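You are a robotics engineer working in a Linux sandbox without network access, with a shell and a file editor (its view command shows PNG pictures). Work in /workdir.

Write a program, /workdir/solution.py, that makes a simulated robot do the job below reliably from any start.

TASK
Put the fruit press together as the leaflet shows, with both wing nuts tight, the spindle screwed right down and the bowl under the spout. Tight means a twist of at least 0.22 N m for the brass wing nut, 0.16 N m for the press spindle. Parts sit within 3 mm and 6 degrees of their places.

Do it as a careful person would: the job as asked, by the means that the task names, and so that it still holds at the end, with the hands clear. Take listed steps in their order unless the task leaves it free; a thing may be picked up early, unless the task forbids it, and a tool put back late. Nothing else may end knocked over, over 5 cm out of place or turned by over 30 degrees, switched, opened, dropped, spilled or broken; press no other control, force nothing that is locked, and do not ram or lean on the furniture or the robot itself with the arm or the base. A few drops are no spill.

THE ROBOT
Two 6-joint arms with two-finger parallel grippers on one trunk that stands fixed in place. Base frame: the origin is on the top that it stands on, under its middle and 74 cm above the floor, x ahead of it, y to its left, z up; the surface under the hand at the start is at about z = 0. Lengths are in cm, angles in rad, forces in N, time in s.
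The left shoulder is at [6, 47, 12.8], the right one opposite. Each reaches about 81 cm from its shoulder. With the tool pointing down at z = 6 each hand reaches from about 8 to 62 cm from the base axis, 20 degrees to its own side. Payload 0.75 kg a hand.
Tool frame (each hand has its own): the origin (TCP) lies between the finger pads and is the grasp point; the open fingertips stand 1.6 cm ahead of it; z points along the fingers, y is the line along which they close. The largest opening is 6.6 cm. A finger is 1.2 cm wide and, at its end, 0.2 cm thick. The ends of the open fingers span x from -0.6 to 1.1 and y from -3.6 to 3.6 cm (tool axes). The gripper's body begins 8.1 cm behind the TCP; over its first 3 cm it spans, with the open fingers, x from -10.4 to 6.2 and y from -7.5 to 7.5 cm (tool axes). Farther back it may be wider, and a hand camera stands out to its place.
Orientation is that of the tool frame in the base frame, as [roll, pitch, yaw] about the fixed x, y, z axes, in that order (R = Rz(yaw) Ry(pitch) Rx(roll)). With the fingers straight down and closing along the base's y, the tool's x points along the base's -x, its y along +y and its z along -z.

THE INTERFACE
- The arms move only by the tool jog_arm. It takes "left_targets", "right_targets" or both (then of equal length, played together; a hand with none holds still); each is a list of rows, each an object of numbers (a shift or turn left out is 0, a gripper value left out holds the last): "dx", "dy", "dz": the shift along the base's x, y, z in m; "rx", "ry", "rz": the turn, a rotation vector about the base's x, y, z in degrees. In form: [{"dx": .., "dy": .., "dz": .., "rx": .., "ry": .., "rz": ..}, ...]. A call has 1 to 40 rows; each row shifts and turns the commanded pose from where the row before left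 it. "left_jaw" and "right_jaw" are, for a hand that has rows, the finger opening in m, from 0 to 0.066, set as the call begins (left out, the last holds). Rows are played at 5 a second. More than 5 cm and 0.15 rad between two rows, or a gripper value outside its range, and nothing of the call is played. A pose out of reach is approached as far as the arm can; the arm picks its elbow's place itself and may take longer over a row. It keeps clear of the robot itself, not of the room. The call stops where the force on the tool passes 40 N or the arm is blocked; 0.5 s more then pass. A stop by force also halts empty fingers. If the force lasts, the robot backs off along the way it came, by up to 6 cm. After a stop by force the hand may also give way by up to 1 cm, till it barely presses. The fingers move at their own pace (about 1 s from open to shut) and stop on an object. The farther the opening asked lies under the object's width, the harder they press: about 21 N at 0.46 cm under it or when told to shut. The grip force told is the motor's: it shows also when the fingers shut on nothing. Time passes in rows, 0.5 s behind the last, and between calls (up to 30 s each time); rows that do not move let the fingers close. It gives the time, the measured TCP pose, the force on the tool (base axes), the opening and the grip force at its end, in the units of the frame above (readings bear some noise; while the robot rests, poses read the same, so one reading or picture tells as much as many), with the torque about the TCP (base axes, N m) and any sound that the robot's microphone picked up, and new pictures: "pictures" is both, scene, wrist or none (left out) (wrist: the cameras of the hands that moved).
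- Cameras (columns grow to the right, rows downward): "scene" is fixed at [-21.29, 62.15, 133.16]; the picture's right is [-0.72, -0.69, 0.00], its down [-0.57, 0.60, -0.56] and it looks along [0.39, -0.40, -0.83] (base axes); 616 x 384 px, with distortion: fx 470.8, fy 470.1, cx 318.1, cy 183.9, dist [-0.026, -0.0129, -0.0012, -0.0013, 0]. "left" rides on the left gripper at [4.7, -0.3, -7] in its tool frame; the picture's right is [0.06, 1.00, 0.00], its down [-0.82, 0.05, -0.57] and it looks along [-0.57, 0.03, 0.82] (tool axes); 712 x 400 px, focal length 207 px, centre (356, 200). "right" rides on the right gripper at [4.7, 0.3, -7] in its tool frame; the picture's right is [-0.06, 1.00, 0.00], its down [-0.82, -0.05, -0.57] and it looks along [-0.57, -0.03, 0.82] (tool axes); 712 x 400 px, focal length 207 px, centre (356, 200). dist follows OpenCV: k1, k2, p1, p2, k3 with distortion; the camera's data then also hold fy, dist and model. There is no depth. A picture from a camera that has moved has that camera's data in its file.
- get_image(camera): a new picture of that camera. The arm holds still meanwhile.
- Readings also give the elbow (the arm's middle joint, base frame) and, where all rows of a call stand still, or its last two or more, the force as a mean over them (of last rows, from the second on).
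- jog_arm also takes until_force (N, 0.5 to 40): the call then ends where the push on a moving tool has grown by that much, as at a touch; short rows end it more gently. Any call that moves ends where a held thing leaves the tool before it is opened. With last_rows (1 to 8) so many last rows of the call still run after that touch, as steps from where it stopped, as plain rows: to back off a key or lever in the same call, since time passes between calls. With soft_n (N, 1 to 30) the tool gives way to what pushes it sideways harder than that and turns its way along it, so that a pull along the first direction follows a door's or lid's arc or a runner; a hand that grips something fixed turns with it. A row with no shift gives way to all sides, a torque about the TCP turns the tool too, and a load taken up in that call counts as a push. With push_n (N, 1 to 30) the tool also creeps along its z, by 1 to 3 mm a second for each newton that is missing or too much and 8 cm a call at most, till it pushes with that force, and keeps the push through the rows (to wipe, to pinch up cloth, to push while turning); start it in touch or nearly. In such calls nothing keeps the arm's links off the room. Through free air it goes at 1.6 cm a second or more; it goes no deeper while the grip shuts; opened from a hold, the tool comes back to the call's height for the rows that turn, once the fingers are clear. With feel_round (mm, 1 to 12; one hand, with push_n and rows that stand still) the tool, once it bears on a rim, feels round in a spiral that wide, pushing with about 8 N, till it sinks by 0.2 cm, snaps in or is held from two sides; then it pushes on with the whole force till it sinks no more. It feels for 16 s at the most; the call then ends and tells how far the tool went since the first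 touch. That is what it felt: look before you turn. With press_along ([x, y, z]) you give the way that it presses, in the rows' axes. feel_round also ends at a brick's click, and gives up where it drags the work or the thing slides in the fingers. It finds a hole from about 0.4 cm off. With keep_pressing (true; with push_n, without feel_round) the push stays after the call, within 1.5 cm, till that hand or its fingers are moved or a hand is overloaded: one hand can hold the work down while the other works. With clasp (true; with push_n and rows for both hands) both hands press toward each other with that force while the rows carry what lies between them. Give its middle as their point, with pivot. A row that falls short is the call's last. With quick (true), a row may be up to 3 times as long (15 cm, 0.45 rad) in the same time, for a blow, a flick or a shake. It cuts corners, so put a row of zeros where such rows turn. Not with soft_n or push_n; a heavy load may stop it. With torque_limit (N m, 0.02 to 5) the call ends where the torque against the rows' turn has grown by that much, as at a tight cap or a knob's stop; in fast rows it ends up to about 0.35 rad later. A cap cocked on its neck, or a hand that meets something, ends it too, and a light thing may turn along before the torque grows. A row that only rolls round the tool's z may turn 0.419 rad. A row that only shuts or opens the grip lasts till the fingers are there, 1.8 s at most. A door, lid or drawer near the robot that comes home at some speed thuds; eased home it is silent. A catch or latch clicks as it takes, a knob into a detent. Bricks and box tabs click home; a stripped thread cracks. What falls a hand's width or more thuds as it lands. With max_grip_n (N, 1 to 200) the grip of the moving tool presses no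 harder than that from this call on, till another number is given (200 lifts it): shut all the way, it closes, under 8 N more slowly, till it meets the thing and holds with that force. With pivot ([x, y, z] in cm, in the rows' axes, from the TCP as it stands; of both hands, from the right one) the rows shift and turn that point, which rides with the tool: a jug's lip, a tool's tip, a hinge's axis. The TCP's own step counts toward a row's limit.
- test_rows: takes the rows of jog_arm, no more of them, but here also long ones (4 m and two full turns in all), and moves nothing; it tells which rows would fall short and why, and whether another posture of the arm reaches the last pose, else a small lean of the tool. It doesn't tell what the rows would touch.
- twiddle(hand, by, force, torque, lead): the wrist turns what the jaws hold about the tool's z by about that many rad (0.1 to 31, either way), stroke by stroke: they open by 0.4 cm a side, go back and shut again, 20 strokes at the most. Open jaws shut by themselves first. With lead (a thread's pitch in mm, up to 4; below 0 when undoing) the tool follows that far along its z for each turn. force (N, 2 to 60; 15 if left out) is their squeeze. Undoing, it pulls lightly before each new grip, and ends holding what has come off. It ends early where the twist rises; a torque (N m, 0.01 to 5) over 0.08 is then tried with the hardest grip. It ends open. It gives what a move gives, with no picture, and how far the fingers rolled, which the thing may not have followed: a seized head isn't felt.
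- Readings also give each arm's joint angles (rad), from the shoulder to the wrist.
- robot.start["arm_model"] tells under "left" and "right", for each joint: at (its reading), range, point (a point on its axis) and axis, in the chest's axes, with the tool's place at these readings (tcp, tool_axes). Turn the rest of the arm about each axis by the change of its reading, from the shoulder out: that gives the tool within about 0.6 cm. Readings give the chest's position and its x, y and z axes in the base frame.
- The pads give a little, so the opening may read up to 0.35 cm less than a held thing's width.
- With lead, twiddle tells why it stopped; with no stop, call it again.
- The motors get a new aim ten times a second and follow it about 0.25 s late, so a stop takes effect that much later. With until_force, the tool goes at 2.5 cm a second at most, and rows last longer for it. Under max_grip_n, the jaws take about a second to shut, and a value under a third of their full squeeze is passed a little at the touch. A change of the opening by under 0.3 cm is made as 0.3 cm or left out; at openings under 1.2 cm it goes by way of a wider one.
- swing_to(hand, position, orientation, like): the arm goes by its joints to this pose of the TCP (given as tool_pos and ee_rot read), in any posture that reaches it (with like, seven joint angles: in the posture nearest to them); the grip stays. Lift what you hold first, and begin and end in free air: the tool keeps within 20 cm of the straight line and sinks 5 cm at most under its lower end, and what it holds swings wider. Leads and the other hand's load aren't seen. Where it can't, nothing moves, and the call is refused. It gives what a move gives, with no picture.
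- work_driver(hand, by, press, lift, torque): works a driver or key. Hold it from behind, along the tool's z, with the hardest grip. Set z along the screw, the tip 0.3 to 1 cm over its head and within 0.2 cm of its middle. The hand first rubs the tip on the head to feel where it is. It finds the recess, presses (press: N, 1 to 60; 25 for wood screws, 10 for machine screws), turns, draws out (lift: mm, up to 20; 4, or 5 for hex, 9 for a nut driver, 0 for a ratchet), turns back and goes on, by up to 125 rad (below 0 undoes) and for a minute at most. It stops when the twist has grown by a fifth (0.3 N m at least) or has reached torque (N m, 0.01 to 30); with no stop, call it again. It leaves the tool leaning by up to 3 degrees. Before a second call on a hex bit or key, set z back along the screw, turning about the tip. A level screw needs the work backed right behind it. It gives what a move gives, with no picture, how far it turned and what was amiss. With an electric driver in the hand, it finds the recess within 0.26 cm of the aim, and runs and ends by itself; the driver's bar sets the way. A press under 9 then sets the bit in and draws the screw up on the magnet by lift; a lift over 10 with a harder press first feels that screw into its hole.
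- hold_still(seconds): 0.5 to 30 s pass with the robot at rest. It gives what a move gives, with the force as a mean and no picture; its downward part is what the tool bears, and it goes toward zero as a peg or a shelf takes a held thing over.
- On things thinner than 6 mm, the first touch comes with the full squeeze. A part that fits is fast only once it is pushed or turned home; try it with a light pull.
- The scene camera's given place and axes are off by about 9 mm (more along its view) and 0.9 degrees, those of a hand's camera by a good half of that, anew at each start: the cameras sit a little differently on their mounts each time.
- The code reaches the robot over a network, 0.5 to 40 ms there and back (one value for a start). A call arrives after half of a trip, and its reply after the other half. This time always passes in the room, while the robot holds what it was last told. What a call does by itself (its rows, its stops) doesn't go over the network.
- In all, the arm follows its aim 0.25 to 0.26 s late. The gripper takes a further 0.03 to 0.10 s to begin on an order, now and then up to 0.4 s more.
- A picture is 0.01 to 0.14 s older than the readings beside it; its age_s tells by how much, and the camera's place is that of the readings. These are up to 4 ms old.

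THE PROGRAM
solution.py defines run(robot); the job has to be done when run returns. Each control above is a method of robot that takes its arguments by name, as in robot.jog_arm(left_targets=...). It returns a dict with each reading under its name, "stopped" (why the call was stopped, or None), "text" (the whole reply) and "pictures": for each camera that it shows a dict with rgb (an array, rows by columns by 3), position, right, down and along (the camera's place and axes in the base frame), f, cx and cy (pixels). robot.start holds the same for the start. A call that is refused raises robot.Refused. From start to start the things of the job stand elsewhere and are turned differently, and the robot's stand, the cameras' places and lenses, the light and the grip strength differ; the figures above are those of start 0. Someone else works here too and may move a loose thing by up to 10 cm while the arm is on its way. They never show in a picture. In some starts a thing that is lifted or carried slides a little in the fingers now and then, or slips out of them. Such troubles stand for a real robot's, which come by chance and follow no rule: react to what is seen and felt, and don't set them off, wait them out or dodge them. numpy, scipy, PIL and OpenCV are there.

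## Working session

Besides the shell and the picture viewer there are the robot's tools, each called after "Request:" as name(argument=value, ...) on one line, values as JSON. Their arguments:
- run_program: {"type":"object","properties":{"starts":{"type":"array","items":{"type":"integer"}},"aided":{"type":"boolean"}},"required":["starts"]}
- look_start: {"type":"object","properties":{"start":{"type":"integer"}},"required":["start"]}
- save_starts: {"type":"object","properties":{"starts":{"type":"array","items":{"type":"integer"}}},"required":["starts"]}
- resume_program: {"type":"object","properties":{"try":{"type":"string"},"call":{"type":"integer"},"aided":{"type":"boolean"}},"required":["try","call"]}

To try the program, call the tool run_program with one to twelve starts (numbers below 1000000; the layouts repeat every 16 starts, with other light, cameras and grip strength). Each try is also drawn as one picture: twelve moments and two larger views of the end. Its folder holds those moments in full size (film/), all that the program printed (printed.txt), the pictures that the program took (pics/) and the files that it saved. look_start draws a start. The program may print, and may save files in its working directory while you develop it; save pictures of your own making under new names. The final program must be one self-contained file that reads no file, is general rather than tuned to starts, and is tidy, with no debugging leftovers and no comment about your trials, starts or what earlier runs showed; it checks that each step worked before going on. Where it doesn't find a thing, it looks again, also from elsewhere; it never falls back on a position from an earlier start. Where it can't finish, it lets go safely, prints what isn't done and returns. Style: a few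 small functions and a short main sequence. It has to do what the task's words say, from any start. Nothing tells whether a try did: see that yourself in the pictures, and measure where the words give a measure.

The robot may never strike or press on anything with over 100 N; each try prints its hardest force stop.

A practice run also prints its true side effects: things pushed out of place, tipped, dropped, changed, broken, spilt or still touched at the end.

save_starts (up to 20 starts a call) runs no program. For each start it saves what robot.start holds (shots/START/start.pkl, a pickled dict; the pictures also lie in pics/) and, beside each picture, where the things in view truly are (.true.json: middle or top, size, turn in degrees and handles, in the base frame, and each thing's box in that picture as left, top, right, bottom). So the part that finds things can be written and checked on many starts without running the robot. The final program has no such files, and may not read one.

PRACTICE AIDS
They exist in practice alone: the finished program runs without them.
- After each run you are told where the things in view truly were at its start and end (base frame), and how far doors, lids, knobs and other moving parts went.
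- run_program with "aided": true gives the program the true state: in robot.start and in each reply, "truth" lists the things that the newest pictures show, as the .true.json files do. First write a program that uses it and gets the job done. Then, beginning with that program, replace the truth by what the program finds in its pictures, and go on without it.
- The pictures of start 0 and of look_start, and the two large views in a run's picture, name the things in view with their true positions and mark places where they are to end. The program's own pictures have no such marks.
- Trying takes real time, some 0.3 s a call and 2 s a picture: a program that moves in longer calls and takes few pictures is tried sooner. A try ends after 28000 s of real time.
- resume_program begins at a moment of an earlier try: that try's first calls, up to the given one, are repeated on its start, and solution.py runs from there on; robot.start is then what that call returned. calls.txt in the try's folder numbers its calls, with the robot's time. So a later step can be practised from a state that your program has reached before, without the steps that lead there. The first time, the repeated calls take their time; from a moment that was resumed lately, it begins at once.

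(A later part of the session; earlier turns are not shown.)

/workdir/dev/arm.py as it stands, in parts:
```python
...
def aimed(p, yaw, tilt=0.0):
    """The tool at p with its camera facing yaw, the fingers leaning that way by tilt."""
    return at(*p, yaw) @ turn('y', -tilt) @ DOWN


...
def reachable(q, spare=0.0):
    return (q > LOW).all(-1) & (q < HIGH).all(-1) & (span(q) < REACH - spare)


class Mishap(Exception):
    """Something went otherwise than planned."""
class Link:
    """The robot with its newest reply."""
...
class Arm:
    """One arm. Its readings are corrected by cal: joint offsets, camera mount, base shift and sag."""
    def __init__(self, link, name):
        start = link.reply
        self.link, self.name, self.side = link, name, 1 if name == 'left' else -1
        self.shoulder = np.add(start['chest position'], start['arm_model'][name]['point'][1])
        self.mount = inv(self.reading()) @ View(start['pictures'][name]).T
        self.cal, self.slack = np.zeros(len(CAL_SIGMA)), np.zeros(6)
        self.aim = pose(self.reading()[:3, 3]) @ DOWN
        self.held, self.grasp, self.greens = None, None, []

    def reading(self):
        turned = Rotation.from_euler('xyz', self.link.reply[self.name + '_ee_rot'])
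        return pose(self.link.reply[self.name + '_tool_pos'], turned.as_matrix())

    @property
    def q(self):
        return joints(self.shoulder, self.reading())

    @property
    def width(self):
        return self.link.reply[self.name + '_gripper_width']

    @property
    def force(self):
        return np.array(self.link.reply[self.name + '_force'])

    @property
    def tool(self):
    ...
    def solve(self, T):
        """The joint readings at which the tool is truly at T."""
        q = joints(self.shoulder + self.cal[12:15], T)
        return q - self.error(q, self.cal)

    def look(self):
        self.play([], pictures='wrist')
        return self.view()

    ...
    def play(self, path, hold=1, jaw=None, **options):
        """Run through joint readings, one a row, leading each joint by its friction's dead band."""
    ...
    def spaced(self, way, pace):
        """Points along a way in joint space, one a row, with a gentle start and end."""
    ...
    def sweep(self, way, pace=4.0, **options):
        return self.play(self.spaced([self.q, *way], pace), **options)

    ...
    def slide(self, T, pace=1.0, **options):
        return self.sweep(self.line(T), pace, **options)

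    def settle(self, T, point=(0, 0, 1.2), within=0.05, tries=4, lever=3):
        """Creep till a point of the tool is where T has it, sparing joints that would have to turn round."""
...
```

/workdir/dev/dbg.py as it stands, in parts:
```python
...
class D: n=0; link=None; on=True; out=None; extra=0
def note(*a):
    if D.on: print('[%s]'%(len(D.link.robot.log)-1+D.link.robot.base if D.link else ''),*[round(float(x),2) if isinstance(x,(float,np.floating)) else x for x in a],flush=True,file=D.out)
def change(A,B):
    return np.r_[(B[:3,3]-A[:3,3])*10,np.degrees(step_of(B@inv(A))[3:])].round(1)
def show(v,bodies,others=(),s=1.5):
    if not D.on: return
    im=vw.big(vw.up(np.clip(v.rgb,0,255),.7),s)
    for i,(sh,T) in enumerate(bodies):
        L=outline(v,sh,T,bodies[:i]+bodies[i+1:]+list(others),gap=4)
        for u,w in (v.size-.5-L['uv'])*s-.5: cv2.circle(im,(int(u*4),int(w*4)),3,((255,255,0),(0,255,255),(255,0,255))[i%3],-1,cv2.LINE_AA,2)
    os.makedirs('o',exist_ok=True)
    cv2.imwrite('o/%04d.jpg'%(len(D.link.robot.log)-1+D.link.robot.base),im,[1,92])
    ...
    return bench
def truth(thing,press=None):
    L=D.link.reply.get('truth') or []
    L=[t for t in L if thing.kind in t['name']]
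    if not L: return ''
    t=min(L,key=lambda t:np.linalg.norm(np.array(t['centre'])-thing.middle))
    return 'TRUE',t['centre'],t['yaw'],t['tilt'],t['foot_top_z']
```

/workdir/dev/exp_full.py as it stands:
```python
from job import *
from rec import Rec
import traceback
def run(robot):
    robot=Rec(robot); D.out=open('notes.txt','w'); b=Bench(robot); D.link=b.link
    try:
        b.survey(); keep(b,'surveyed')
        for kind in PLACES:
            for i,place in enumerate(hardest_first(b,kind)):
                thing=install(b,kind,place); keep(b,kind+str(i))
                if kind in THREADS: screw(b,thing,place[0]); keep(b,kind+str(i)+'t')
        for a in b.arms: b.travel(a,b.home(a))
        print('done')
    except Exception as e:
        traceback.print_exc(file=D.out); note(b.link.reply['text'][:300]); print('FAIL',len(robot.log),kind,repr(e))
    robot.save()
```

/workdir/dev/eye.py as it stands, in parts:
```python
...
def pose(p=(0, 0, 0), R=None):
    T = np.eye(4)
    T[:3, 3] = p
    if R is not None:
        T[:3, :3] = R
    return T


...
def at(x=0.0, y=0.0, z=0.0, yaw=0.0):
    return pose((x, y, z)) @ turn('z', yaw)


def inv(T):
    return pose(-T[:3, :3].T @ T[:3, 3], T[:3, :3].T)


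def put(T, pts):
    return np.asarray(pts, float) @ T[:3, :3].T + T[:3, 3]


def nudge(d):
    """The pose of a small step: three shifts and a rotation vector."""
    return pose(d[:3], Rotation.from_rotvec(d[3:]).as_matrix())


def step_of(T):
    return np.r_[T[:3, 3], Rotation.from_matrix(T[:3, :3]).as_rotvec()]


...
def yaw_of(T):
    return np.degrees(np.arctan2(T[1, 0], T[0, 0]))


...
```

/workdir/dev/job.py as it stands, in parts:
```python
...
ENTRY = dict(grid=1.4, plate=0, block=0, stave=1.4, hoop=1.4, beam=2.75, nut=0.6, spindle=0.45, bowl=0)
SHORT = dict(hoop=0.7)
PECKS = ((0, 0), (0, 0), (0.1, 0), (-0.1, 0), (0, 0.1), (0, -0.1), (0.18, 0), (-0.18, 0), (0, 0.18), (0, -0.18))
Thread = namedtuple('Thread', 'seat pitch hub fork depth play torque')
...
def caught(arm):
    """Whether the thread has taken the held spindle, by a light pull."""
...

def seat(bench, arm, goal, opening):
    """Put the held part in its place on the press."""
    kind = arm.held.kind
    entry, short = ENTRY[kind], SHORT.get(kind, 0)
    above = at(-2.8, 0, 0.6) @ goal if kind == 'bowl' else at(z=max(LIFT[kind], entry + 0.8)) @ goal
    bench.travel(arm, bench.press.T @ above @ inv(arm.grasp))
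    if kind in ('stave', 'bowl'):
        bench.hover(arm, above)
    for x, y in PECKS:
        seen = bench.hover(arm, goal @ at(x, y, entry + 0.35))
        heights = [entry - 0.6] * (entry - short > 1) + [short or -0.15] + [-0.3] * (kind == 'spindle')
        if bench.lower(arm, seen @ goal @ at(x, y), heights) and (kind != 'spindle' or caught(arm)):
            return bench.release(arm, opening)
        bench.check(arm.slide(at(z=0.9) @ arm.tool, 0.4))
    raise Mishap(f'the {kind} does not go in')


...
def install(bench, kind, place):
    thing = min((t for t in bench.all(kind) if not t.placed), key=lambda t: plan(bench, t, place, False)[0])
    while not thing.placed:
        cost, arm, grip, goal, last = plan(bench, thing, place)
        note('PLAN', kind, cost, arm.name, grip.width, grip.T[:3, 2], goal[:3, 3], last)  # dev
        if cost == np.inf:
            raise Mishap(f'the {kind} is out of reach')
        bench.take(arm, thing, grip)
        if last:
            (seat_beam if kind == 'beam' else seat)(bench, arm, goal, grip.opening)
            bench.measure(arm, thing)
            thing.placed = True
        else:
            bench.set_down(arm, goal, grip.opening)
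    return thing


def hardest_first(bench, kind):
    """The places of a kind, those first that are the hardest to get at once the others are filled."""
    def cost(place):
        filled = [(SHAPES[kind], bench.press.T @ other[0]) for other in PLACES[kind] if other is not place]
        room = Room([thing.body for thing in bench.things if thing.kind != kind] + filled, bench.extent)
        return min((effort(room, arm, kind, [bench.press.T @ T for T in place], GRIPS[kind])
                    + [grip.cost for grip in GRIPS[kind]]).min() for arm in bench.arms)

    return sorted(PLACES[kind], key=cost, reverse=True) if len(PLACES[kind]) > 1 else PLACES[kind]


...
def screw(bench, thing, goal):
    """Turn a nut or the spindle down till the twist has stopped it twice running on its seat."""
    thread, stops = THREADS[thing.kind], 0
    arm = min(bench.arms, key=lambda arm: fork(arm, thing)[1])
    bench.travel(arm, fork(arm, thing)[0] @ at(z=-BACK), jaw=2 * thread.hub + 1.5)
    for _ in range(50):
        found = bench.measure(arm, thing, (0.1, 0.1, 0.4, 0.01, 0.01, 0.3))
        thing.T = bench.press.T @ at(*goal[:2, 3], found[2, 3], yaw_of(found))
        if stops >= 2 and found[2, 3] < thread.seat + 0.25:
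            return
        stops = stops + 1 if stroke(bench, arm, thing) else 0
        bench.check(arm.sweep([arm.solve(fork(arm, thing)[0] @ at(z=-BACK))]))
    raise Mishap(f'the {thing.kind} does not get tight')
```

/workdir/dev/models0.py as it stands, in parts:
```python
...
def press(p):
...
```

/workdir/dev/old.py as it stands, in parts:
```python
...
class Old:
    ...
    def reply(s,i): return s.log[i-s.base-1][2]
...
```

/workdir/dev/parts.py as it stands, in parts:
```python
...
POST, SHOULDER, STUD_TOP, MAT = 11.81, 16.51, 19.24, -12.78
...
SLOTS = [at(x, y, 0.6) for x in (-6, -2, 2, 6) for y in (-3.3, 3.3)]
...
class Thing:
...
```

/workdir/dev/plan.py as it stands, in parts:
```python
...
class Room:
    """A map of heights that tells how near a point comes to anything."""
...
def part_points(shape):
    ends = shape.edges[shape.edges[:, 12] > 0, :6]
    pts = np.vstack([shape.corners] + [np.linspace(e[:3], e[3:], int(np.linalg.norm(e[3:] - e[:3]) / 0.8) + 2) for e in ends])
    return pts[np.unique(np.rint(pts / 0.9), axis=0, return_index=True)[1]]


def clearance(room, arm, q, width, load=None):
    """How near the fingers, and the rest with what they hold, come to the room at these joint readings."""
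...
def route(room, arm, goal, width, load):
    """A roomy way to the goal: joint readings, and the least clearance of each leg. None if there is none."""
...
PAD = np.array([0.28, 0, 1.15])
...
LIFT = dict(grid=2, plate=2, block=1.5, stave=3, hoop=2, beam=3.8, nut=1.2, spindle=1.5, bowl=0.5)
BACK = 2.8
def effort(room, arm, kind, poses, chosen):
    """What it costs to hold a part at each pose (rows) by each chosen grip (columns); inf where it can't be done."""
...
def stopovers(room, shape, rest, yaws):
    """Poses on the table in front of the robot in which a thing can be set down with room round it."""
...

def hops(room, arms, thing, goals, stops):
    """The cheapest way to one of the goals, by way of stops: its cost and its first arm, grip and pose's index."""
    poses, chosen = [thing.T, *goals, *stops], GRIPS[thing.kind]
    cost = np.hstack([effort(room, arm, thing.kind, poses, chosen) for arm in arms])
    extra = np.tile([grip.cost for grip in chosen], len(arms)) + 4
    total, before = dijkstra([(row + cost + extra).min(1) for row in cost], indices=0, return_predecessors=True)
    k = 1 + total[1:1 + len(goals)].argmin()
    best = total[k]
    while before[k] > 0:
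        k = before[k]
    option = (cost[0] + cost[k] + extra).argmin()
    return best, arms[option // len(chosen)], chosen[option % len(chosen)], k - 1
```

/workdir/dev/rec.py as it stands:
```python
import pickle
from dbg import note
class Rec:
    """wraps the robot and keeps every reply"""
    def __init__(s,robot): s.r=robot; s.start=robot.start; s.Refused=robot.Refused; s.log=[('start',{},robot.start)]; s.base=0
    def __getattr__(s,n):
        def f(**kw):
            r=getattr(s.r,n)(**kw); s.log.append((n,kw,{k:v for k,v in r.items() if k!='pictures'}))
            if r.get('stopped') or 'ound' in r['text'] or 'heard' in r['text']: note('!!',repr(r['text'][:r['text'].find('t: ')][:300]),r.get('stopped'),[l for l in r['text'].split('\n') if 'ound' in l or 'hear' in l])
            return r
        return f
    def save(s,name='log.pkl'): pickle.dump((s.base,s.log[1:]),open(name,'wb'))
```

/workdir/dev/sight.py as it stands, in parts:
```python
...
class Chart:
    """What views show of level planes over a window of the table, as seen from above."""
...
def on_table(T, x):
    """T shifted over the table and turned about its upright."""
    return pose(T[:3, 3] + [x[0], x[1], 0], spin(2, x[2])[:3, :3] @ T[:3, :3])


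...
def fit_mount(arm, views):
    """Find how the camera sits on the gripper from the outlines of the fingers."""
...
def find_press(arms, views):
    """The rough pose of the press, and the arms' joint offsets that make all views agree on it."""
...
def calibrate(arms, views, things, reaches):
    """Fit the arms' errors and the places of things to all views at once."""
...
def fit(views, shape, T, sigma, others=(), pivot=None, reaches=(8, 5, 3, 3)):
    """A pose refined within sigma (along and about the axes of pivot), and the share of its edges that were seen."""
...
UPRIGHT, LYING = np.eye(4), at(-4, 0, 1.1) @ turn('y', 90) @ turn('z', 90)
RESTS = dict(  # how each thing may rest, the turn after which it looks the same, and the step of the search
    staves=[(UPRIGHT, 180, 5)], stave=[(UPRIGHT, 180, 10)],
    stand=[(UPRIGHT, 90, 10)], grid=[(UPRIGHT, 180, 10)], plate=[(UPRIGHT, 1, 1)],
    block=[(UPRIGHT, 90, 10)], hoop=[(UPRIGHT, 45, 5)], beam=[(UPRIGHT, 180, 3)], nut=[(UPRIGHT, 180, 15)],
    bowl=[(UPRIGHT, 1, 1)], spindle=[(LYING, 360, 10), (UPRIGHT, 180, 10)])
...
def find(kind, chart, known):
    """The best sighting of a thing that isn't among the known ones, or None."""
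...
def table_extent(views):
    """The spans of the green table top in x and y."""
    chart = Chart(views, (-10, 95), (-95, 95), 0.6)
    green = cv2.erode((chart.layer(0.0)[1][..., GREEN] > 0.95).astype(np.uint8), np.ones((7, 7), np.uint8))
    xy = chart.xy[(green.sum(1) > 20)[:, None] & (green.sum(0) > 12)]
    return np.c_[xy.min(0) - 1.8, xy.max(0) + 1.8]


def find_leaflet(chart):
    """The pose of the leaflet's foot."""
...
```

```bash
cd /workdir/dev; cp hands.py o1/hands_v1.py; cp job.py o1/job_v1.py; cat > hands.py <<'E'
from plan import *
from dbg import *  # dev

# ---------------------------------------------------------------- the work bench: looking, taking, setting down

SURVEY = (((24, 56, 30), 10, 0), ((43, 52, 29), 0, 8), ((38, 30, 30), -25, 12), ((14, 28, 30), -50, 0),
          ((16, 8, 29), -10, 15), ((28, 12, 30), -55, 15), ((38, 20, 29), -85, 20))
SECOND_SURVEY = (((20, 16, 30), -30, 22), ((24, 26, 32), -65, 25), ((36, 8, 30), -35, 14), ((46, 28, 30), -10, 24),
                 ((42, 60, 30), 35, 12), ((22, 62, 32), 70, 0), ((12, 22, 32), -110, 0), ((30, 40, 34), -15, -8))
KINDS = ('staves', 'stand', 'grid', 'plate', 'block', 'hoop', 'beam', 'nut', 'nut', 'bowl', 'spindle')
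PRESS_PLAY = (0.3, 0.3, 0.3, 0.008, 0.008, 0.008)
NEW_GRASP = np.array([0.2, 0.1, 0.2, 0.02, 0.012, 0.02])
SLID_GRASP = np.array([0.5, 0.15, 0.5, 0.06, 0.1, 0.04])


class Bench:
    def __init__(self, robot):
        self.link = Link(robot)
        self.arms = [Arm(self.link, name) for name in ('left', 'right')]
        self.things, self.press, self.extent = [], None, None

    def all(self, kind):
        return [thing for thing in self.things if thing.kind == kind]

    def others(self, *without):
        return [thing for thing in self.things if thing not in without and thing.kind not in ('mast', 'leaflet')]

    def bodies(self, *without):
        return [thing.body for thing in self.others(*without)]

    def room(self, *without):
        return Room([thing.body for thing in self.things if thing not in without], self.extent)

    def home(self, arm):
        return aimed((24, arm.side * 49, 30), 0)

    def tour(self, stops):
        """Pictures from high above everything, by one arm after the other."""
        views = []
        for arm in self.arms:
            arm.sweep([arm.solve(self.home(arm))], jaw=6.6)
        for arm in self.arms:
            for (x, y, z), yaw, tilt in stops:
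                arm.sweep([arm.solve(aimed((x, arm.side * y, z), arm.side * yaw, tilt))], hold=2, pictures='wrist')
                views.append(arm.view())
            arm.sweep([arm.solve(self.home(arm))])
        return views

    def survey(self):
        """Learn the arms' errors and where everything is."""
        views, missing = [], ['press']
        for stops in (SURVEY, SECOND_SURVEY):
            views += self.tour(stops)
            for arm in self.arms:
                fit_mount(arm, [view for view in views if view.arm is arm][:4])
            T = find_press(self.arms, views)
            if T is None:
                continue
            self.press = Thing('press', T)
            self.things, missing = [self.press], []
            if calibrate(self.arms, views, self.things, (12, 8, 6, 4, 3)) < 0.45:
                missing = ['press']
                continue
            self.extent = table_extent(views)
            chart = Chart(views, (-4, self.extent[0, 1]), self.extent[1])
            for kind in KINDS:
                thing = find(kind, chart, self.things)
                self.things.append(thing) if thing else missing.append(kind)
            if not missing:
                break
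        if missing:
            raise Mishap('not found: ' + ', '.join(missing))
        calibrate(self.arms, views, self.things, (6, 4, 3, 3))
        rack = self.all('staves')[0]
        self.things.remove(rack)
        self.things += [Thing('rack', rack.T), Thing('leaflet', find_leaflet(chart)), Thing('mast', UPRIGHT)]
        self.things += [Thing('stave', rack.T @ slot) for slot in SLOTS]

    def overlook(self, p, spare=None):
        """Pictures of a point's surroundings from above, from as many sides as the arms reach."""
        views = []
        for arm in self.arms:
            away = np.degrees(np.arctan2(*(p - arm.shoulder)[1::-1]))
            for side in (-1, 1):
                poses = [aimed(put(at(*p[:2], 0, away), (-back, 8 * side, 28)), away - 20 * side, tilt)
                         for back, tilt in ((6, 0), (10, 12), (16, 25))]
                q = arm.solve(np.array(poses))
                good = reachable(q, 0.5) & (clearance(self.room(spare), arm, q, 6.6) > 1.5)
                if good.any():
                    self.travel(arm, poses[good.argmax()], spare, 6.6)
                    views.append(arm.look())
        return views

    def relocate(self, thing):
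        """Look for a thing round where it was last seen, then all over the table."""
        views, (x, y, _) = self.overlook(thing.middle, thing), thing.middle
        found = views and find(thing.kind, Chart(views, (x - 24, x + 24), (y - 24, y + 24)), self.others(thing))
        for stops in (SURVEY, SECOND_SURVEY):
            if not found:
                self.go_home(thing)
                views += self.tour(stops)
                found = find(thing.kind, Chart(views, (-4, self.extent[0, 1]), self.extent[1]), self.others(thing))
        note('RELOCATE', thing.kind, thing.middle, found and (found.middle, found.T[:3, 2]), truth(found or thing))  # dev
        if not found:
            raise Mishap(f'the {thing.kind} is lost')
        thing.T = found.T

    def go_home(self, spare=None, but=None):
        for arm in self.arms:
            if arm is not but and np.linalg.norm((arm.tool - self.home(arm))[:3, 3]) > 6:
                self.go(arm, self.home(arm), spare)

    def travel(self, arm, T, spare=None, jaw=None):
        """Bring the tool to T by a way that touches nothing (but spare), the other arm out of the way."""
        self.go_home(spare, arm)
        self.go(arm, T, spare, jaw)

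    def go(self, arm, T, spare=None, jaw=None):
        load = put(arm.grasp, part_points(arm.held.shape)) if arm.held else None
        goal = arm.solve(T)
        legs = reachable(goal, -0.5) and route(self.room(arm.held, spare), arm, goal, max(arm.width, jaw or 0), load)
        if not legs:
            raise Mishap('no free way')
        starts = [arm.q] + [q for q, _ in legs]
        path = [arm.spaced([a, b], np.clip(1.6 * gap, 0.7, 4)) for a, (b, gap) in zip(starts, legs)]
        note('travel', arm.name, [round(float(g), 1) for _, g in legs], sum(map(len, path)))  # dev
        self.check(arm.play(np.vstack(path), jaw=jaw))

    def check(self, stopped):
        if stopped:
            raise Mishap(stopped)

    def spot(self, arm, thing, reaches=(16, 10, 6, 3, 3)):
        """Look at a thing from near by and correct its pose; returns how it appears from here."""
        view = arm.look()
        lean = 0.03 if thing.kind == 'spindle' else 0.008
        T, support = fit([view], thing.shape, thing.T, (1, 1, 0.15, lean, lean, 0.2), self.bodies(thing), reaches=reaches)
        note('spot', thing.kind, support, change(thing.T, T))  # dev
        show(view, [(thing.shape, T)], self.bodies(thing))  # dev
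        if support < 0.35:
            raise Mishap(f'the {thing.kind} is not where it was')
        thing.T = on_table(thing.T, [*(T - thing.T)[:2, 3], step_of(T @ inv(thing.T))[5]])
        return T

    def take(self, arm, thing, grip):
        """Grasp a thing and lift it clear."""
        starts = [thing.T @ grip.T @ at(z=-back) for back in (8, 6, 4, BACK)]
        q = arm.solve(np.array(starts))
        roomy = reachable(q) & (clearance(self.room(), arm, q, 6.6) > 0.8)
        self.travel(arm, starts[roomy.argmax() if roomy.any() else -1], jaw=6.6 if roomy.any() else grip.opening)
        T = self.spot(arm, thing) @ grip.T
        self.check(arm.slide(T @ at(z=-BACK), 1.2, jaw=grip.opening, hold=3))
        seen = self.spot(arm, thing, (8, 5, 3, 3))
        T = at(z=max(0, (thing.T - seen)[2, 3])) @ seen @ grip.T
        arm.settle(T @ at(z=0.2 - BACK), within=0.1)
        self.check(arm.slide(T @ at(z=-0.4), 0.6))
        arm.settle(T, within=0.1, tries=3)
        note('at grasp', change(T, arm.tool), arm.force)  # dev
        if arm.force[2] > 8:
            arm.slide(at(z=0.15) @ arm.tool)
        arm.play([], hold=1, jaw=0)
        arm.play([], hold=2)
        note('width', arm.width)  # dev
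        if not -0.5 < arm.width - grip.width < 0.3:
            arm.play([], hold=4, jaw=grip.opening)
            arm.slide(T @ at(z=-BACK))
            raise Mishap(f'the fingers missed the {thing.kind}')
        off = step_of(inv(arm.tool @ pose(PAD)) @ seen @ grip.T @ pose(PAD))
        arm.grasp = pose(PAD) @ nudge(off * [1, 0, 1, 0, 1, 0]) @ inv(grip.T @ pose(PAD))
        arm.held, arm.grip, arm.origin = thing, grip, thing.T
        self.check(arm.slide(at(z=LIFT[thing.kind]) @ T, 0.6))
        self.inspect(arm, NEW_GRASP)

    def inspect(self, arm, play=NEW_GRASP / 6):
        """Look how the held thing sits in the fingers, where it may have slid; returns the view."""
        view, tool, thing = arm.look(), arm.tool, arm.held

        def attempt(drop, sigma, reaches):
            return fit([view], thing.shape, at(z=-drop) @ tool @ arm.grasp, sigma, self.bodies(thing), tool @ pose(PAD), reaches)

        T, support = attempt(0, play, (6, 4, 3))
        slid, more = max((attempt(drop, SLID_GRASP, (14, 9, 5, 3, 3)) for drop in (0, 0.7)), key=lambda found: found[1])
        note('held' if more <= support + 0.03 else 'SLID', support, change(pose(PAD), inv(tool) @ T @ inv(arm.grasp) @ pose(PAD)), more, change(pose(PAD), inv(tool) @ slid @ inv(arm.grasp) @ pose(PAD)), hang(arm))  # dev
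        if more > support + 0.03:
            T, support = slid, more
        show(view, [(thing.shape, T)], self.bodies(thing))  # dev
        if support < 0.25 or not arm.holds:
            raise Mishap(f'the {thing.kind} is not in the fingers as it should be')
        arm.grasp, thing.T = inv(tool) @ T, T
        return view

    def sight(self, view):
        """Where the press appears in a view, which shows the small errors of the arm's present posture."""
        T, support = fit([view], self.press.shape, self.press.T, PRESS_PLAY, self.bodies(self.press),
                         self.press.T @ at(z=10), (10, 6, 3, 3))
        note('press', support, change(self.press.T @ at(z=10), T @ at(z=10)))  # dev
        show(view, [(self.press.shape, T)] + [a.held.body for a in self.arms if a.held], self.bodies(self.press))  # dev
        return T if support > 0.3 else self.press.T

    def hover(self, arm, goal, tries=4):
        """Line the held thing up with a pose."""
        T, foot = goal @ inv(arm.grasp), arm.grasp[:3, 3]
        if not reachable(arm.solve(T), -0.5):
            raise Mishap('out of reach')
        if np.linalg.norm(put(arm.tool, foot) - put(T, foot)) > 0.3:
            self.check(arm.slide(T, 0.5))
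        arm.settle(T, foot, tries=tries, lever=max(3, arm.held.shape.corners[:, 0].max()))
        note('hover', change(goal, arm.tool @ arm.grasp), truth(arm.held, self.press))  # dev

    def lower(self, arm, T, heights):
        """Bring the held thing straight down to T by way of these heights over it; False if it sticks."""
        for height in heights:
            self.check(arm.slide(at(z=height) @ T @ inv(arm.grasp), 0.3))
            note('lower', height, change(T, arm.tool @ arm.grasp), arm.force, truth(arm.held, self.press))  # dev
            if (arm.tool @ arm.grasp)[2, 3] - T[2, 3] > max(height, 0) + 0.35:
                return False
        return True

    def release(self, arm):
        """Open the fingers and draw them back."""
        arm.held.T, arm.held = arm.tool @ arm.grasp, None
        arm.play([], hold=5, jaw=arm.grip.opening)
        self.check(arm.slide(arm.tool @ at(z=-BACK), 0.7))

    def set_down(self, arm, T, look=True):
        """Put the held thing on the table."""
        thing = arm.held
        self.travel(arm, at(z=2) @ T @ inv(arm.grasp))
        if look:
            self.inspect(arm)
        self.hover(arm, at(z=0.5 if look else 1.5) @ T, 1)
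        self.lower(arm, T, [-0.1] if look else [0.9, 0.4, -0.1])
        self.release(arm)
        thing.T = T
        self.spot(arm, thing)

    def put_away(self, arm):
        """Put the held thing down where there is room, if need be where it came from."""
        thing, room = arm.held, self.room(arm.held)
        stops = stopovers(room, thing.shape, RESTS[thing.kind][0][0], range(0, 360, 20)) + [arm.origin]
        cost = effort(room, arm, thing.kind, stops, [arm.grip._replace(T=inv(arm.grasp))])[:, 0]
        cost += [np.linalg.norm((T @ inv(arm.grasp) - arm.tool)[:3]) / 20 for T in stops]
        cost[-1] = min(cost[-1] + 5, 99)
        for k in cost.argsort()[:3]:
            try:
                return self.set_down(arm, stops[k], look=k == cost.argmin())
            except Mishap:
                if not (arm.held and arm.holds):
                    raise

    def recover(self, thing):
        """After a mishap: empty the hands and find the thing again."""
        for arm in self.arms:
            if arm.held:
                arm.play([], hold=3)
                thing.T = arm.tool @ arm.grasp
                if arm.holds:
                    try:
                        return self.put_away(arm)
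                    except Mishap:
                        pass
                arm.held = None
                arm.slide(at(z=2) @ arm.tool)
        self.relocate(thing)

    def measure(self, arm, thing, play=(0.4, 0.4, 0.4, 0.06, 0.06, 0.1), yaws=(0,)):
        """Look at a thing on the press; returns its pose in the press's frame."""
        view = arm.look()
        seen = self.sight(view)
        T, support = max((fit([view], thing.shape, seen @ inv(self.press.T) @ thing.T @ at(yaw=yaw), play, self.bodies(thing),
                              reaches=(12, 8, 5, 3, 3)) for yaw in yaws), key=lambda found: found[1])
        thing.T = self.press.T @ inv(seen) @ T  # dev
        note('measure', thing.kind, support, (inv(seen) @ T)[:3, 3], yaw_of(inv(seen) @ T), np.degrees(np.arccos(T[2, 2])), truth(thing, self.press))  # dev
        show(view, [(thing.shape, T), (self.press.shape, seen)], self.bodies(thing, self.press))  # dev
        if support < 0.3:
            raise Mishap(f'the {thing.kind} is not where it was put')
        thing.T = self.press.T @ inv(seen) @ T
        return inv(seen) @ T
E
python - <<'E'
def sub(f,a,b):
    s=open(f).read(); assert a in s,(f,a); open(f,'w').write(s.replace(a,b))
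sub('arm.py',"self.held, self.grasp, self.greens = None, None, []","self.held = self.grip = self.grasp = self.origin = None\n        self.greens = []")
sub('arm.py','''    @property
    def force(self):''','''    @property
    def holds(self):
        return self.width > 0.5

    @property
    def force(self):''')
sub('plan.py','def hops(room, arms, thing, goals, stops):','def hops(room, arms, thing, goals, stops, shunned=()):')
sub('plan.py',"extra = np.tile([grip.cost for grip in chosen], len(arms)) + 4","extra = np.array([4 + grip.cost + 2.5 * shunned.count((arm, grip.width)) for arm in arms for grip in chosen])")
s=open('job.py').read()
a=s.index('def seat(bench'); b=s.index('def hardest_first')
s=s[:a]+'''def seat(bench, arm, goal):
    """Put the held part in its place on the press, pecking round about for a place that holds it closely."""
    kind = arm.held.kind
    entry, short = ENTRY[kind], SHORT.get(kind, 0)
    above = at(-2.8, 0, 0.6) @ goal if kind == 'bowl' else at(z=max(LIFT[kind], entry + 0.8)) @ goal
    heights = [entry - 0.6] * (entry - short > 1) + [short or -0.15] + [-0.3] * (kind == 'spindle')
    bench.travel(arm, bench.press.T @ above @ inv(arm.grasp))
    bench.hover(arm, bench.sight(bench.inspect(arm)) @ above, 1)
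    seen = bench.sight(bench.inspect(arm))
    for k, peck in enumerate([(0, 0)] * 5 if kind in LOOSE else PECKS):
        T = seen @ pose(put(at(yaw=yaw_of(goal @ inv(arm.grasp))), (*peck, 0))) @ goal
        bench.hover(arm, at(z=(0 if kind in LOOSE and k else entry) + 0.35) @ T)
        if bench.lower(arm, T, heights[-1:] if kind in LOOSE else heights):
            off = np.linalg.norm((arm.tool @ arm.grasp - T)[:2, 3])
            if off < 0.1 + 0.03 * k if kind in LOOSE else kind != 'spindle' or caught(arm):
                return bench.release(arm)
        bench.check(arm.slide(at(z=0.6) @ arm.tool, 0.4))
        bench.inspect(arm)
    raise Mishap(f'the {kind} does not go in')


def seat_beam(bench, arm, goal):
    """Thread the beam on the studs. It hides them, so the press is sighted from both sides first."""
    above, offsets = at(z=LIFT['beam']) @ goal, []
    for x in (-5, 5):
        T = bench.press.T @ at(x) @ above @ inv(arm.grasp)
        if reachable(arm.solve(T)):
            bench.travel(arm, T)
            offsets.append(step_of(inv(bench.press.T) @ bench.sight(bench.inspect(arm))))
    seen = bench.press.T @ nudge(np.mean(offsets or [np.zeros(6)], 0))
    for x, y in PECKS:
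        T = seen @ goal @ at(x, y)
        bench.hover(arm, at(z=ENTRY['beam'] + 0.8) @ T, 2)
        bench.inspect(arm)
        bench.hover(arm, at(z=ENTRY['beam'] + 0.45) @ T)
        bench.lower(arm, T, [ENTRY['beam'] - 0.5])
        for swing in (0.8, 1.6, 2.4, 0):
            bench.inspect(arm, SLID_GRASP)
            holes = put(arm.held.T, [(POST, 0, 0), (-POST, 0, 0)])
            depth = STUD_TOP - put(inv(seen), holes)[:, 2]
            note('depth', depth, arm.force)  # dev
            if depth.min() > 0.25:
                for height in (1.4, 0.6, -0.1):
                    bench.lower(arm, seen @ goal, [height])
                    bench.inspect(arm, SLID_GRASP)
                return bench.release(arm)
            if np.ptp(depth) < 0.4 or not swing:
                break
            stud = pose(holes[depth.argmax()])
            way = [stud @ at(z=-down, yaw=side * swing) @ inv(stud) @ arm.tool for down, side in ((0.05, 1), (0.15, -1), (0.2, 0))]
            bench.check(arm.sweep(arm.solve(np.array(way)), 0.08))
        bench.check(arm.slide(at(z=LIFT['beam'] + 1) @ T @ inv(arm.grasp), 0.4))
    raise Mishap('the beam does not go on')


def sits(kind, found, place):
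    """Whether a part's pose in the press's frame is well within the play that its place allows."""
    off = min((step_of(inv(T) @ found) for T in place), key=lambda d: abs(d[5]))
    askew = np.linalg.norm(off[3:5] if len(place) > 8 else off[3:])
    return np.hypot(*off[:2]) < (0.2 if kind in LOOSE else 0.7) and abs(off[2]) < 0.3 and askew < 0.09


def plan(bench, thing, place, shunned=(), relays=True):
    """The cost, arm, grip and goal of a part's next move, and whether that goal is on the press."""
    room = bench.room(thing)
    goals, stops = [bench.press.T @ at(z=SHORT.get(thing.kind, 0)) @ T for T in place], []
    cost, arm, grip, k = hops(room, bench.arms, thing, goals, stops, shunned)
    if cost > 8 and relays:
        rest, period, _ = RESTS[thing.kind][0]
        stops = stopovers(room, thing.shape, rest, range(0, max(period, 15), 15))
        cost, arm, grip, k = hops(room, bench.arms, thing, goals, stops, shunned)
    return cost, arm, grip, [*place, *stops][k], k < len(place)


def install(bench, kind, place):
    """Bring a part to its place, by way of the table where one grip can't do it, and anew after a mishap."""
    thing = min((t for t in bench.all(kind) if not t.placed), key=lambda t: plan(bench, t, place, relays=False)[0])
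    shunned = []
    for _ in range(10):
        cost, arm, grip, goal, last = plan(bench, thing, place, shunned)
        note('PLAN', kind, cost, arm.name, grip.width, 'tilt', round(np.degrees(np.arccos(-(thing.T @ grip.T)[2, 2]))), goal[:3, 3], last)  # dev
        if cost == np.inf:
            raise Mishap(f'the {kind} is out of reach')
        try:
            bench.take(arm, thing, grip)
            if not last:
                bench.set_down(arm, goal)
                continue
            (seat_beam if kind == 'beam' else seat)(bench, arm, goal)
            if sits(kind, bench.measure(arm, thing), place):
                thing.placed = True
                return thing
            note('MISHAP', 'not in place')  # dev
        except Mishap as mishap:
            note('MISHAP', mishap, arm.tool[:3, 3], truth(thing))  # dev
            if arm.held and arm.holds:
                shunned.append((arm, grip.width))
            bench.recover(thing)
    raise Mishap(f'the {kind} could not be put in its place')


'''+s[b:]
s=s.replace('''PECKS = ((0, 0), (0, 0), (0.1, 0), (-0.1, 0), (0, 0.1), (0, -0.1), (0.18, 0), (-0.18, 0), (0, 0.18), (0, -0.18))''','''LOOSE = ('grid', 'plate', 'block', 'bowl')
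PECKS = ((0, 0), (0, 0), (0.12, 0), (-0.12, 0), (0, 0.1), (0, -0.1), (0.24, 0), (-0.24, 0),
         (0.12, 0.1), (-0.12, -0.1), (0.12, -0.1), (-0.12, 0.1), (0.36, 0), (-0.36, 0))''')
s=s.replace("bench.measure(arm, thing, (0.1, 0.1, 0.4, 0.01, 0.01, 0.3))","bench.measure(arm, thing, (0.1, 0.1, 0.4, 0.01, 0.01, 0.3), (0, -20, 20))")
open('job.py','w').write(s)
s=open('dbg.py').read()
s=s[:s.index('def truth')]+'''def nearest_truth(thing,p=None):
    L=[t for t in D.link.reply.get('truth') or [] if thing.kind in t['name']]
    return min(L,key=lambda t:np.linalg.norm(np.array(t['centre'])-(thing.middle if p is None else p)),default=None)
def truth(thing,press=None):
    t=nearest_truth(thing)
    if not t: return ''
    c=np.array(t['centre'])
    if press is not None:
        p=press.T[:2,3]; c[:2]-=[31+5*round((p[0]-31)/5),5*round(p[1]/5)]
    return 'T %s y%d t%d f%.1f'%(c.round(1),t['yaw'],t['tilt'],t['foot_top_z'][0])
def hang(arm):
    t=nearest_truth(arm.held,arm.tool[:3,3])
    return 'hang %.1f t%d'%(t['centre'][2]-arm.tool[2,3],t['tilt']) if t and np.linalg.norm(t['centre']-arm.tool[:3,3])<9.5 else ''
'''
open('dbg.py','w').write(s)
sub('exp_full.py',"for a in b.arms: b.travel(a,b.home(a))","b.go_home()")
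E
python -c "import job"
```

```text
cp: cannot stat 'o1/hands_v1.py': Not a directory
cp: cannot stat 'o1/job_v1.py': Not a directory
```

Request:
run_program(starts=[0,1,2,3,4,5], aided=true)

```text
start 0: the program ran to its end; ended at 1249 s after 592 calls; force stops 0; side effects: none; picture: runs/025_start0/film.png
truly, at the start (base frame, cm): press stave middle [31.3, 21.2, 4.6], turned -63.0 degrees; press stave middle [33.2, 17.6, 4.6], turned -63.0 degrees; press stave middle [35.0, 14.1, 4.6], turned -63.0 degrees; press stave middle [36.9, 10.5, 4.6], turned -63.0 degrees; press stave middle [37.2, 24.2, 4.6], turned -63.0 degrees; press stave middle [39.0, 20.7, 4.6], turned -63.0 degrees; press stave middle [40.9, 17.1, 4.6], turned -63.0 degrees; press stave middle [42.7, 13.6, 4.6], turned -63.0 degrees; press hoop middle [64.4, 37.8, 0.9], turned 166.0 degrees; drain grid middle [21.8, 38.9, 0.8], turned -126.0 degrees; pressing plate middle [40.3, -36.2, 1.9], turned -7.0 degrees; packing block middle [29.8, -67.9, 1.2], turned -42.0 degrees; cross beam middle [51.3, -39.0, 1.1], turned -88.0 degrees; cider bowl middle [24.7, -40.1, 1.7], turned -91.0 degrees; brass wing nut middle [24.0, -54.7, 1.1], turned -91.0 degrees; brass wing nut middle [32.0, -55.8, 1.1], turned 142.0 degrees
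truly, at the end (base frame, cm): press stave middle [34.7, -12.6, 10.4], turned -158.0 degrees; press stave middle [38.4, -3.8, 10.4], turned -68.0 degrees; press stave middle [38.4, -16.3, 10.4], turned -113.0 degrees; press stave middle [47.2, -7.4, 10.4], turned 22.0 degrees; press stave middle [34.6, -7.4, 10.4], turned -22.0 degrees; press stave middle [47.3, -12.6, 10.4], turned 158.0 degrees; press stave middle [43.6, -16.3, 10.4], turned 113.0 degrees; press stave middle [43.6, -3.7, 10.4], turned -112.0 degrees; press hoop middle [41.0, -10.0, 13.9], turned 158.0 degrees; pressing plate middle [41.0, -10.1, 9.9], turned -11.0 degrees; packing block middle [40.9, -10.0, 13.0], turned 0.0 degrees; cross beam middle [51.3, -39.0, 1.1], turned -88.0 degrees; cider bowl middle [24.7, -40.1, 1.7], turned -91.0 degrees; brass wing nut middle [24.0, -54.7, 1.1], turned -91.0 degrees; brass wing nut middle [32.0, -55.8, 1.1], turned 142.0 degrees; press spindle middle [45.0, -63.9, 1.1], turned 101.0 degrees
FAIL 593 hoop Mishap('the hoop is lost')

start 1: the program ran to its end; ended at 1362 s after 713 calls; force stops 0; side effects: none; picture: runs/025_start1/film.png
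truly, at the start (base frame, cm): press stave middle [42.4, 32.4, 4.6], turned -105.0 degrees; press stave middle [41.4, 28.5, 4.6], turned -105.0 degrees; press stave middle [40.3, 24.7, 4.6], turned -105.0 degrees; press stave middle [39.3, 20.8, 4.6], turned -105.0 degrees; press stave middle [48.7, 30.7, 4.6], turned -105.0 degrees; press stave middle [47.7, 26.9, 4.6], turned -105.0 degrees; press stave middle [46.7, 23.0, 4.6], turned -105.0 degrees; press stave middle [45.7, 19.1, 4.6], turned -105.0 degrees; press hoop middle [47.1, 50.9, 0.9], turned -51.0 degrees; drain grid middle [18.1, 26.7, 0.8], turned -98.0 degrees; pressing plate middle [32.1, -23.4, 1.9], turned -95.0 degrees; packing block middle [18.3, -36.0, 1.2], turned 93.0 degrees; cross beam middle [46.8, -31.1, 1.1], turned -88.0 degrees; cider bowl middle [12.2, -13.3, 1.7], turned 104.0 degrees; brass wing nut middle [24.4, -41.3, 1.1], turned 131.0 degrees; brass wing nut middle [30.7, -56.7, 1.1], turned 124.0 degrees
truly, at the end (base frame, cm): press stave middle [29.7, 2.6, 10.4], turned 158.0 degrees; press stave middle [29.8, -2.6, 10.4], turned -157.0 degrees; press stave middle [33.4, -6.3, 10.4], turned -112.0 degrees; press stave middle [42.2, -2.6, 10.4], turned 158.0 degrees; press stave middle [38.6, -6.3, 10.4], turned -67.0 degrees; press stave middle [38.6, 6.3, 10.4], turned -112.0 degrees; press stave middle [42.2, 2.6, 10.4], turned -158.0 degrees; press stave middle [33.4, 6.2, 10.4], turned -67.0 degrees; press hoop middle [35.8, 0.0, 13.9], turned -22.0 degrees; pressing plate middle [36.0, 0.2, 9.9], turned -62.0 degrees; packing block middle [36.0, 0.0, 13.0], turned -90.0 degrees; cross beam middle [36.1, 0.0, 17.6], turned 90.0 degrees; cider bowl middle [12.2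, -13.3, 1.7], turned 104.0 degrees; brass wing nut middle [24.8, -39.2, 0.8], turned 162.0 degrees; brass wing nut middle [36.0, -11.8, 19.0], turned 108.0 degrees; press spindle middle [42.5, -57.1, 1.1], turned 147.0 degrees
FAIL 714 nut Mishap('the nut could not be put in its place')

start 2: the program ran to its end; ended at 2070 s after 994 calls; force stops 0; side effects: none; picture: runs/025_start2/film.png
truly, at the start (base frame, cm): press stave middle [36.8, 38.8, 4.6], turned -110.0 degrees; press stave middle [35.4, 35.1, 4.6], turned -110.0 degrees; press stave middle [34.1, 31.3, 4.6], turned -110.0 degrees; press stave middle [32.7, 27.5, 4.6], turned -110.0 degrees; press stave middle [43.0, 36.6, 4.6], turned -110.0 degrees; press stave middle [41.7, 32.8, 4.6], turned -110.0 degrees; press stave middle [40.3, 29.1, 4.6], turned -110.0 degrees; press stave middle [38.9, 25.3, 4.6], turned -110.0 degrees; press hoop middle [51.0, 56.9, 0.9], turned 123.0 degrees; drain grid middle [19.1, 28.5, 0.8], turned 27.0 degrees; pressing plate middle [58.0, 6.1, 1.9], turned -151.0 degrees; packing block middle [9.5, -30.6, 1.2], turned 104.0 degrees; cross beam middle [46.8, -29.1, 1.1], turned -94.0 degrees; cider bowl middle [28.6, -22.6, 1.7], turned 17.0 degrees; brass wing nut middle [16.7, -34.9, 1.1], turned -137.0 degrees; brass wing nut middle [30.5, -49.2, 1.1], turned -40.0 degrees
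truly, at the end (base frame, cm): press stave middle [38.6, 11.3, 10.4], turned -112.0 degrees; press stave middle [33.4, 11.2, 10.4], turned -67.0 degrees; press stave middle [29.7, 7.6, 10.4], turned 157.0 degrees; press stave middle [33.4, -1.3, 10.4], turned -112.0 degrees; press stave middle [42.3, 2.5, 10.4], turned 158.0 degrees; press stave middle [38.6, -1.2, 10.4], turned 112.0 degrees; press stave middle [42.2, 7.6, 10.4], turned -157.0 degrees; press stave middle [29.7, 2.4, 10.4], turned -157.0 degrees; press hoop middle [36.1, 5.1, 13.9], turned 113.0 degrees; drain grid middle [36.0, 4.9, 7.2], turned -90.0 degrees; pressing plate middle [36.0, 5.0, 9.9], turned -120.0 degrees; packing block middle [36.0, 5.0, 13.0], turned 0.0 degrees; cross beam middle [36.1, 4.9, 17.6], turned -90.0 degrees; cider bowl middle [23.3, 5.0, 3.1], turned 19.0 degrees; brass wing nut middle [36.0, 16.8, 18.9], turned -162.0 degrees; brass wing nut middle [36.0, -6.8, 19.0], turned 25.0 degrees
done

start 3: the program ran to its end; ended at 2400 s after 1173 calls; force stops 0; side effects: none; picture: runs/025_start3/film.png
truly, at the start (base frame, cm): press stave middle [42.9, 42.6, 4.6], turned -99.0 degrees; press stave middle [42.3, 38.6, 4.6], turned -99.0 degrees; press stave middle [41.7, 34.7, 4.6], turned -99.0 degrees; press stave middle [41.0, 30.7, 4.6], turned -99.0 degrees; press stave middle [49.5, 41.5, 4.6], turned -99.0 degrees; press stave middle [48.8, 37.5, 4.6], turned -99.0 degrees; press stave middle [48.2, 33.6, 4.6], turned -99.0 degrees; press stave middle [47.5, 29.7, 4.6], turned -99.0 degrees; press hoop middle [58.6, 59.9, 0.9], turned 134.0 degrees; drain grid middle [22.7, 41.4, 0.8], turned 126.0 degrees; pressing plate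 middle [39.8, -13.4, 1.9], turned 19.0 degrees; packing block middle [21.5, -20.4, 1.2], turned 4.0 degrees; cross beam middle [51.7, -25.7, 1.1], turned -90.0 degrees; cider bowl middle [23.4, -11.4, 1.7], turned -138.0 degrees; brass wing nut middle [31.6, -32.4, 1.1], turned -25.0 degrees; brass wing nut middle [18.7, -34.2, 1.1], turned 20.0 degrees
truly, at the end (base frame, cm): press stave middle [47.2, 12.6, 10.4], turned -158.0 degrees; press stave middle [38.4, 16.3, 10.4], turned -67.0 degrees; press stave middle [34.7, 12.6, 10.4], turned 158.0 degrees; press stave middle [38.4, 3.7, 10.4], turned -112.0 degrees; press stave middle [47.2, 7.5, 10.4], turned 158.0 degrees; press stave middle [43.5, 3.8, 10.4], turned 113.0 degrees; press stave middle [43.6, 16.2, 10.4], turned -112.0 degrees; press stave middle [34.8, 7.4, 10.4], turned 23.0 degrees; press hoop middle [40.9, 10.2, 13.9], turned 157.0 degrees; pressing plate middle [40.9, 10.0, 9.9], turned -27.0 degrees; packing block middle [41.0, 9.9, 13.0], turned 90.0 degrees; cross beam middle [41.0, 10.0, 17.6], turned -90.0 degrees; brass wing nut middle [41.0, -1.8, 19.0], turned 36.0 degrees; brass wing nut middle [41.0, 21.8, 18.9], turned 23.0 degrees; press spindle middle [41.0, 10.0, 17.9], turned 15.0 degrees; screw holder middle [41.5, -36.5, 1.5], turned -90.0 degrees
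done

start 4: the program ran to its end; ended at 2312 s after 1136 calls; force stops 1, the hardest at 44 N; side effects: none; picture: runs/025_start4/film.png
truly, at the start (base frame, cm): press stave middle [45.9, 31.1, 4.6], turned -83.0 degrees; press stave middle [46.4, 27.1, 4.6], turned -83.0 degrees; press stave middle [46.9, 23.2, 4.6], turned -83.0 degrees; press stave middle [47.3, 19.2, 4.6], turned -83.0 degrees; press stave middle [52.5, 31.9, 4.6], turned -83.0 degrees; press stave middle [52.9, 27.9, 4.6], turned -83.0 degrees; press stave middle [53.4, 23.9, 4.6], turned -83.0 degrees; press stave middle [53.9, 20.0, 4.6], turned -83.0 degrees; press hoop middle [51.1, 47.8, 0.9], turned -171.0 degrees; drain grid middle [30.2, 25.6, 0.8], turned -137.0 degrees; pressing plate middle [35.8, -27.1, 1.9], turned 166.0 degrees; packing block middle [16.7, -13.3, 1.2], turned 50.0 degrees; cross beam middle [50.8, -33.4, 1.1], turned -94.0 degrees; cider bowl middle [19.8, -29.4, 1.7], turned 9.0 degrees; brass wing nut middle [29.6, -39.6, 1.1], turned -76.0 degrees; brass wing nut middle [34.2, -41.4, 1.1], turned 91.0 degrees
truly, at the end (base frame, cm): press stave middle [38.4, -6.3, 10.4], turned -111.0 degrees; press stave middle [34.8, 2.6, 10.4], turned 158.0 degrees; press stave middle [38.4, 6.2, 10.4], turned -67.0 degrees; press stave middle [47.3, -2.6, 10.4], turned 157.0 degrees; press stave middle [43.6, -6.3, 10.4], turned -68.0 degrees; press stave middle [34.8, -2.6, 10.4], turned -157.0 degrees; press stave middle [47.2, 2.6, 10.4], turned -158.0 degrees; press stave middle [43.6, 6.3, 10.4], turned -112.0 degrees; press hoop middle [40.8, 0.0, 13.9], turned -23.0 degrees; pressing plate middle [40.9, 0.0, 9.9], turned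 164.0 degrees; packing block middle [41.0, 0.0, 13.0], turned 0.0 degrees; cross beam middle [40.9, 0.0, 17.6], turned -90.0 degrees; cider bowl middle [28.4, 0.1, 3.1], turned 11.0 degrees; brass wing nut middle [41.0, -11.8, 19.0], turned -16.0 degrees; brass wing nut middle [41.0, 11.8, 18.9], turned -155.0 degrees; press spindle middle [40.9, 0.0, 17.9], turned 140.0 degrees
done

start 5: the program ran to its end; ended at 1584 s after 887 calls; force stops 0; side effects: none; picture: runs/025_start5/film.png
truly, at the start (base frame, cm): press stave middle [36.2, 33.6, 4.6], turned -74.0 degrees; press stave middle [37.3, 29.7, 4.6], turned -74.0 degrees; press stave middle [38.4, 25.9, 4.6], turned -74.0 degrees; press stave middle [39.5, 22.0, 4.6], turned -74.0 degrees; press stave middle [42.5, 35.4, 4.6], turned -74.0 degrees; press stave middle [43.6, 31.5, 4.6], turned -74.0 degrees; press stave middle [44.7, 27.7, 4.6], turned -74.0 degrees; press stave middle [45.8, 23.9, 4.6], turned -74.0 degrees; press hoop middle [63.0, 48.1, 0.9], turned 108.0 degrees; drain grid middle [37.9, 51.2, 0.8], turned 55.0 degrees; pressing plate middle [36.0, -28.5, 1.9], turned -137.0 degrees; packing block middle [16.4, -17.6, 1.2], turned -66.0 degrees; cross beam middle [49.6, -36.7, 1.1], turned 81.0 degrees; cider bowl middle [7.5, -21.4, 1.7], turned 150.0 degrees; brass wing nut middle [20.8, -32.1, 1.1], turned -69.0 degrees; brass wing nut middle [24.2, -54.0, 1.1], turned 11.0 degrees
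truly, at the end (base frame, cm): press stave middle [38.4, 6.2, 10.4], turned -67.0 degrees; press stave middle [34.8, 2.6, 10.4], turned 157.0 degrees; press stave middle [38.4, -6.4, 10.4], turned -113.0 degrees; press stave middle [47.2, 2.6, 10.4], turned -157.0 degrees; press stave middle [43.5, -6.3, 10.4], turned -68.0 degrees; press stave middle [34.7, -2.6, 10.4], turned -158.0 degrees; press stave middle [47.3, -2.6, 10.4], turned 158.0 degrees; press stave middle [43.6, 6.3, 10.4], turned -112.0 degrees; press hoop middle [41.1, 0.0, 13.9], turned 22.0 degrees; pressing plate middle [41.0, 0.0, 9.9], turned -136.0 degrees; packing block middle [41.1, 0.0, 13.0], turned -90.0 degrees; cross beam middle [41.1, 0.1, 17.6], turned 90.0 degrees; cider bowl middle [7.5, -21.4, 1.7], turned 150.0 degrees; brass wing nut middle [20.8, -32.1, 1.1], turned -70.0 degrees; brass wing nut middle [41.0, -11.8, 19.0], turned -1.0 degrees; press spindle middle [38.5, -44.2, 1.1], turned -89.0 degrees
FAIL 888 nut Mishap('the nut could not be put in its place')
```

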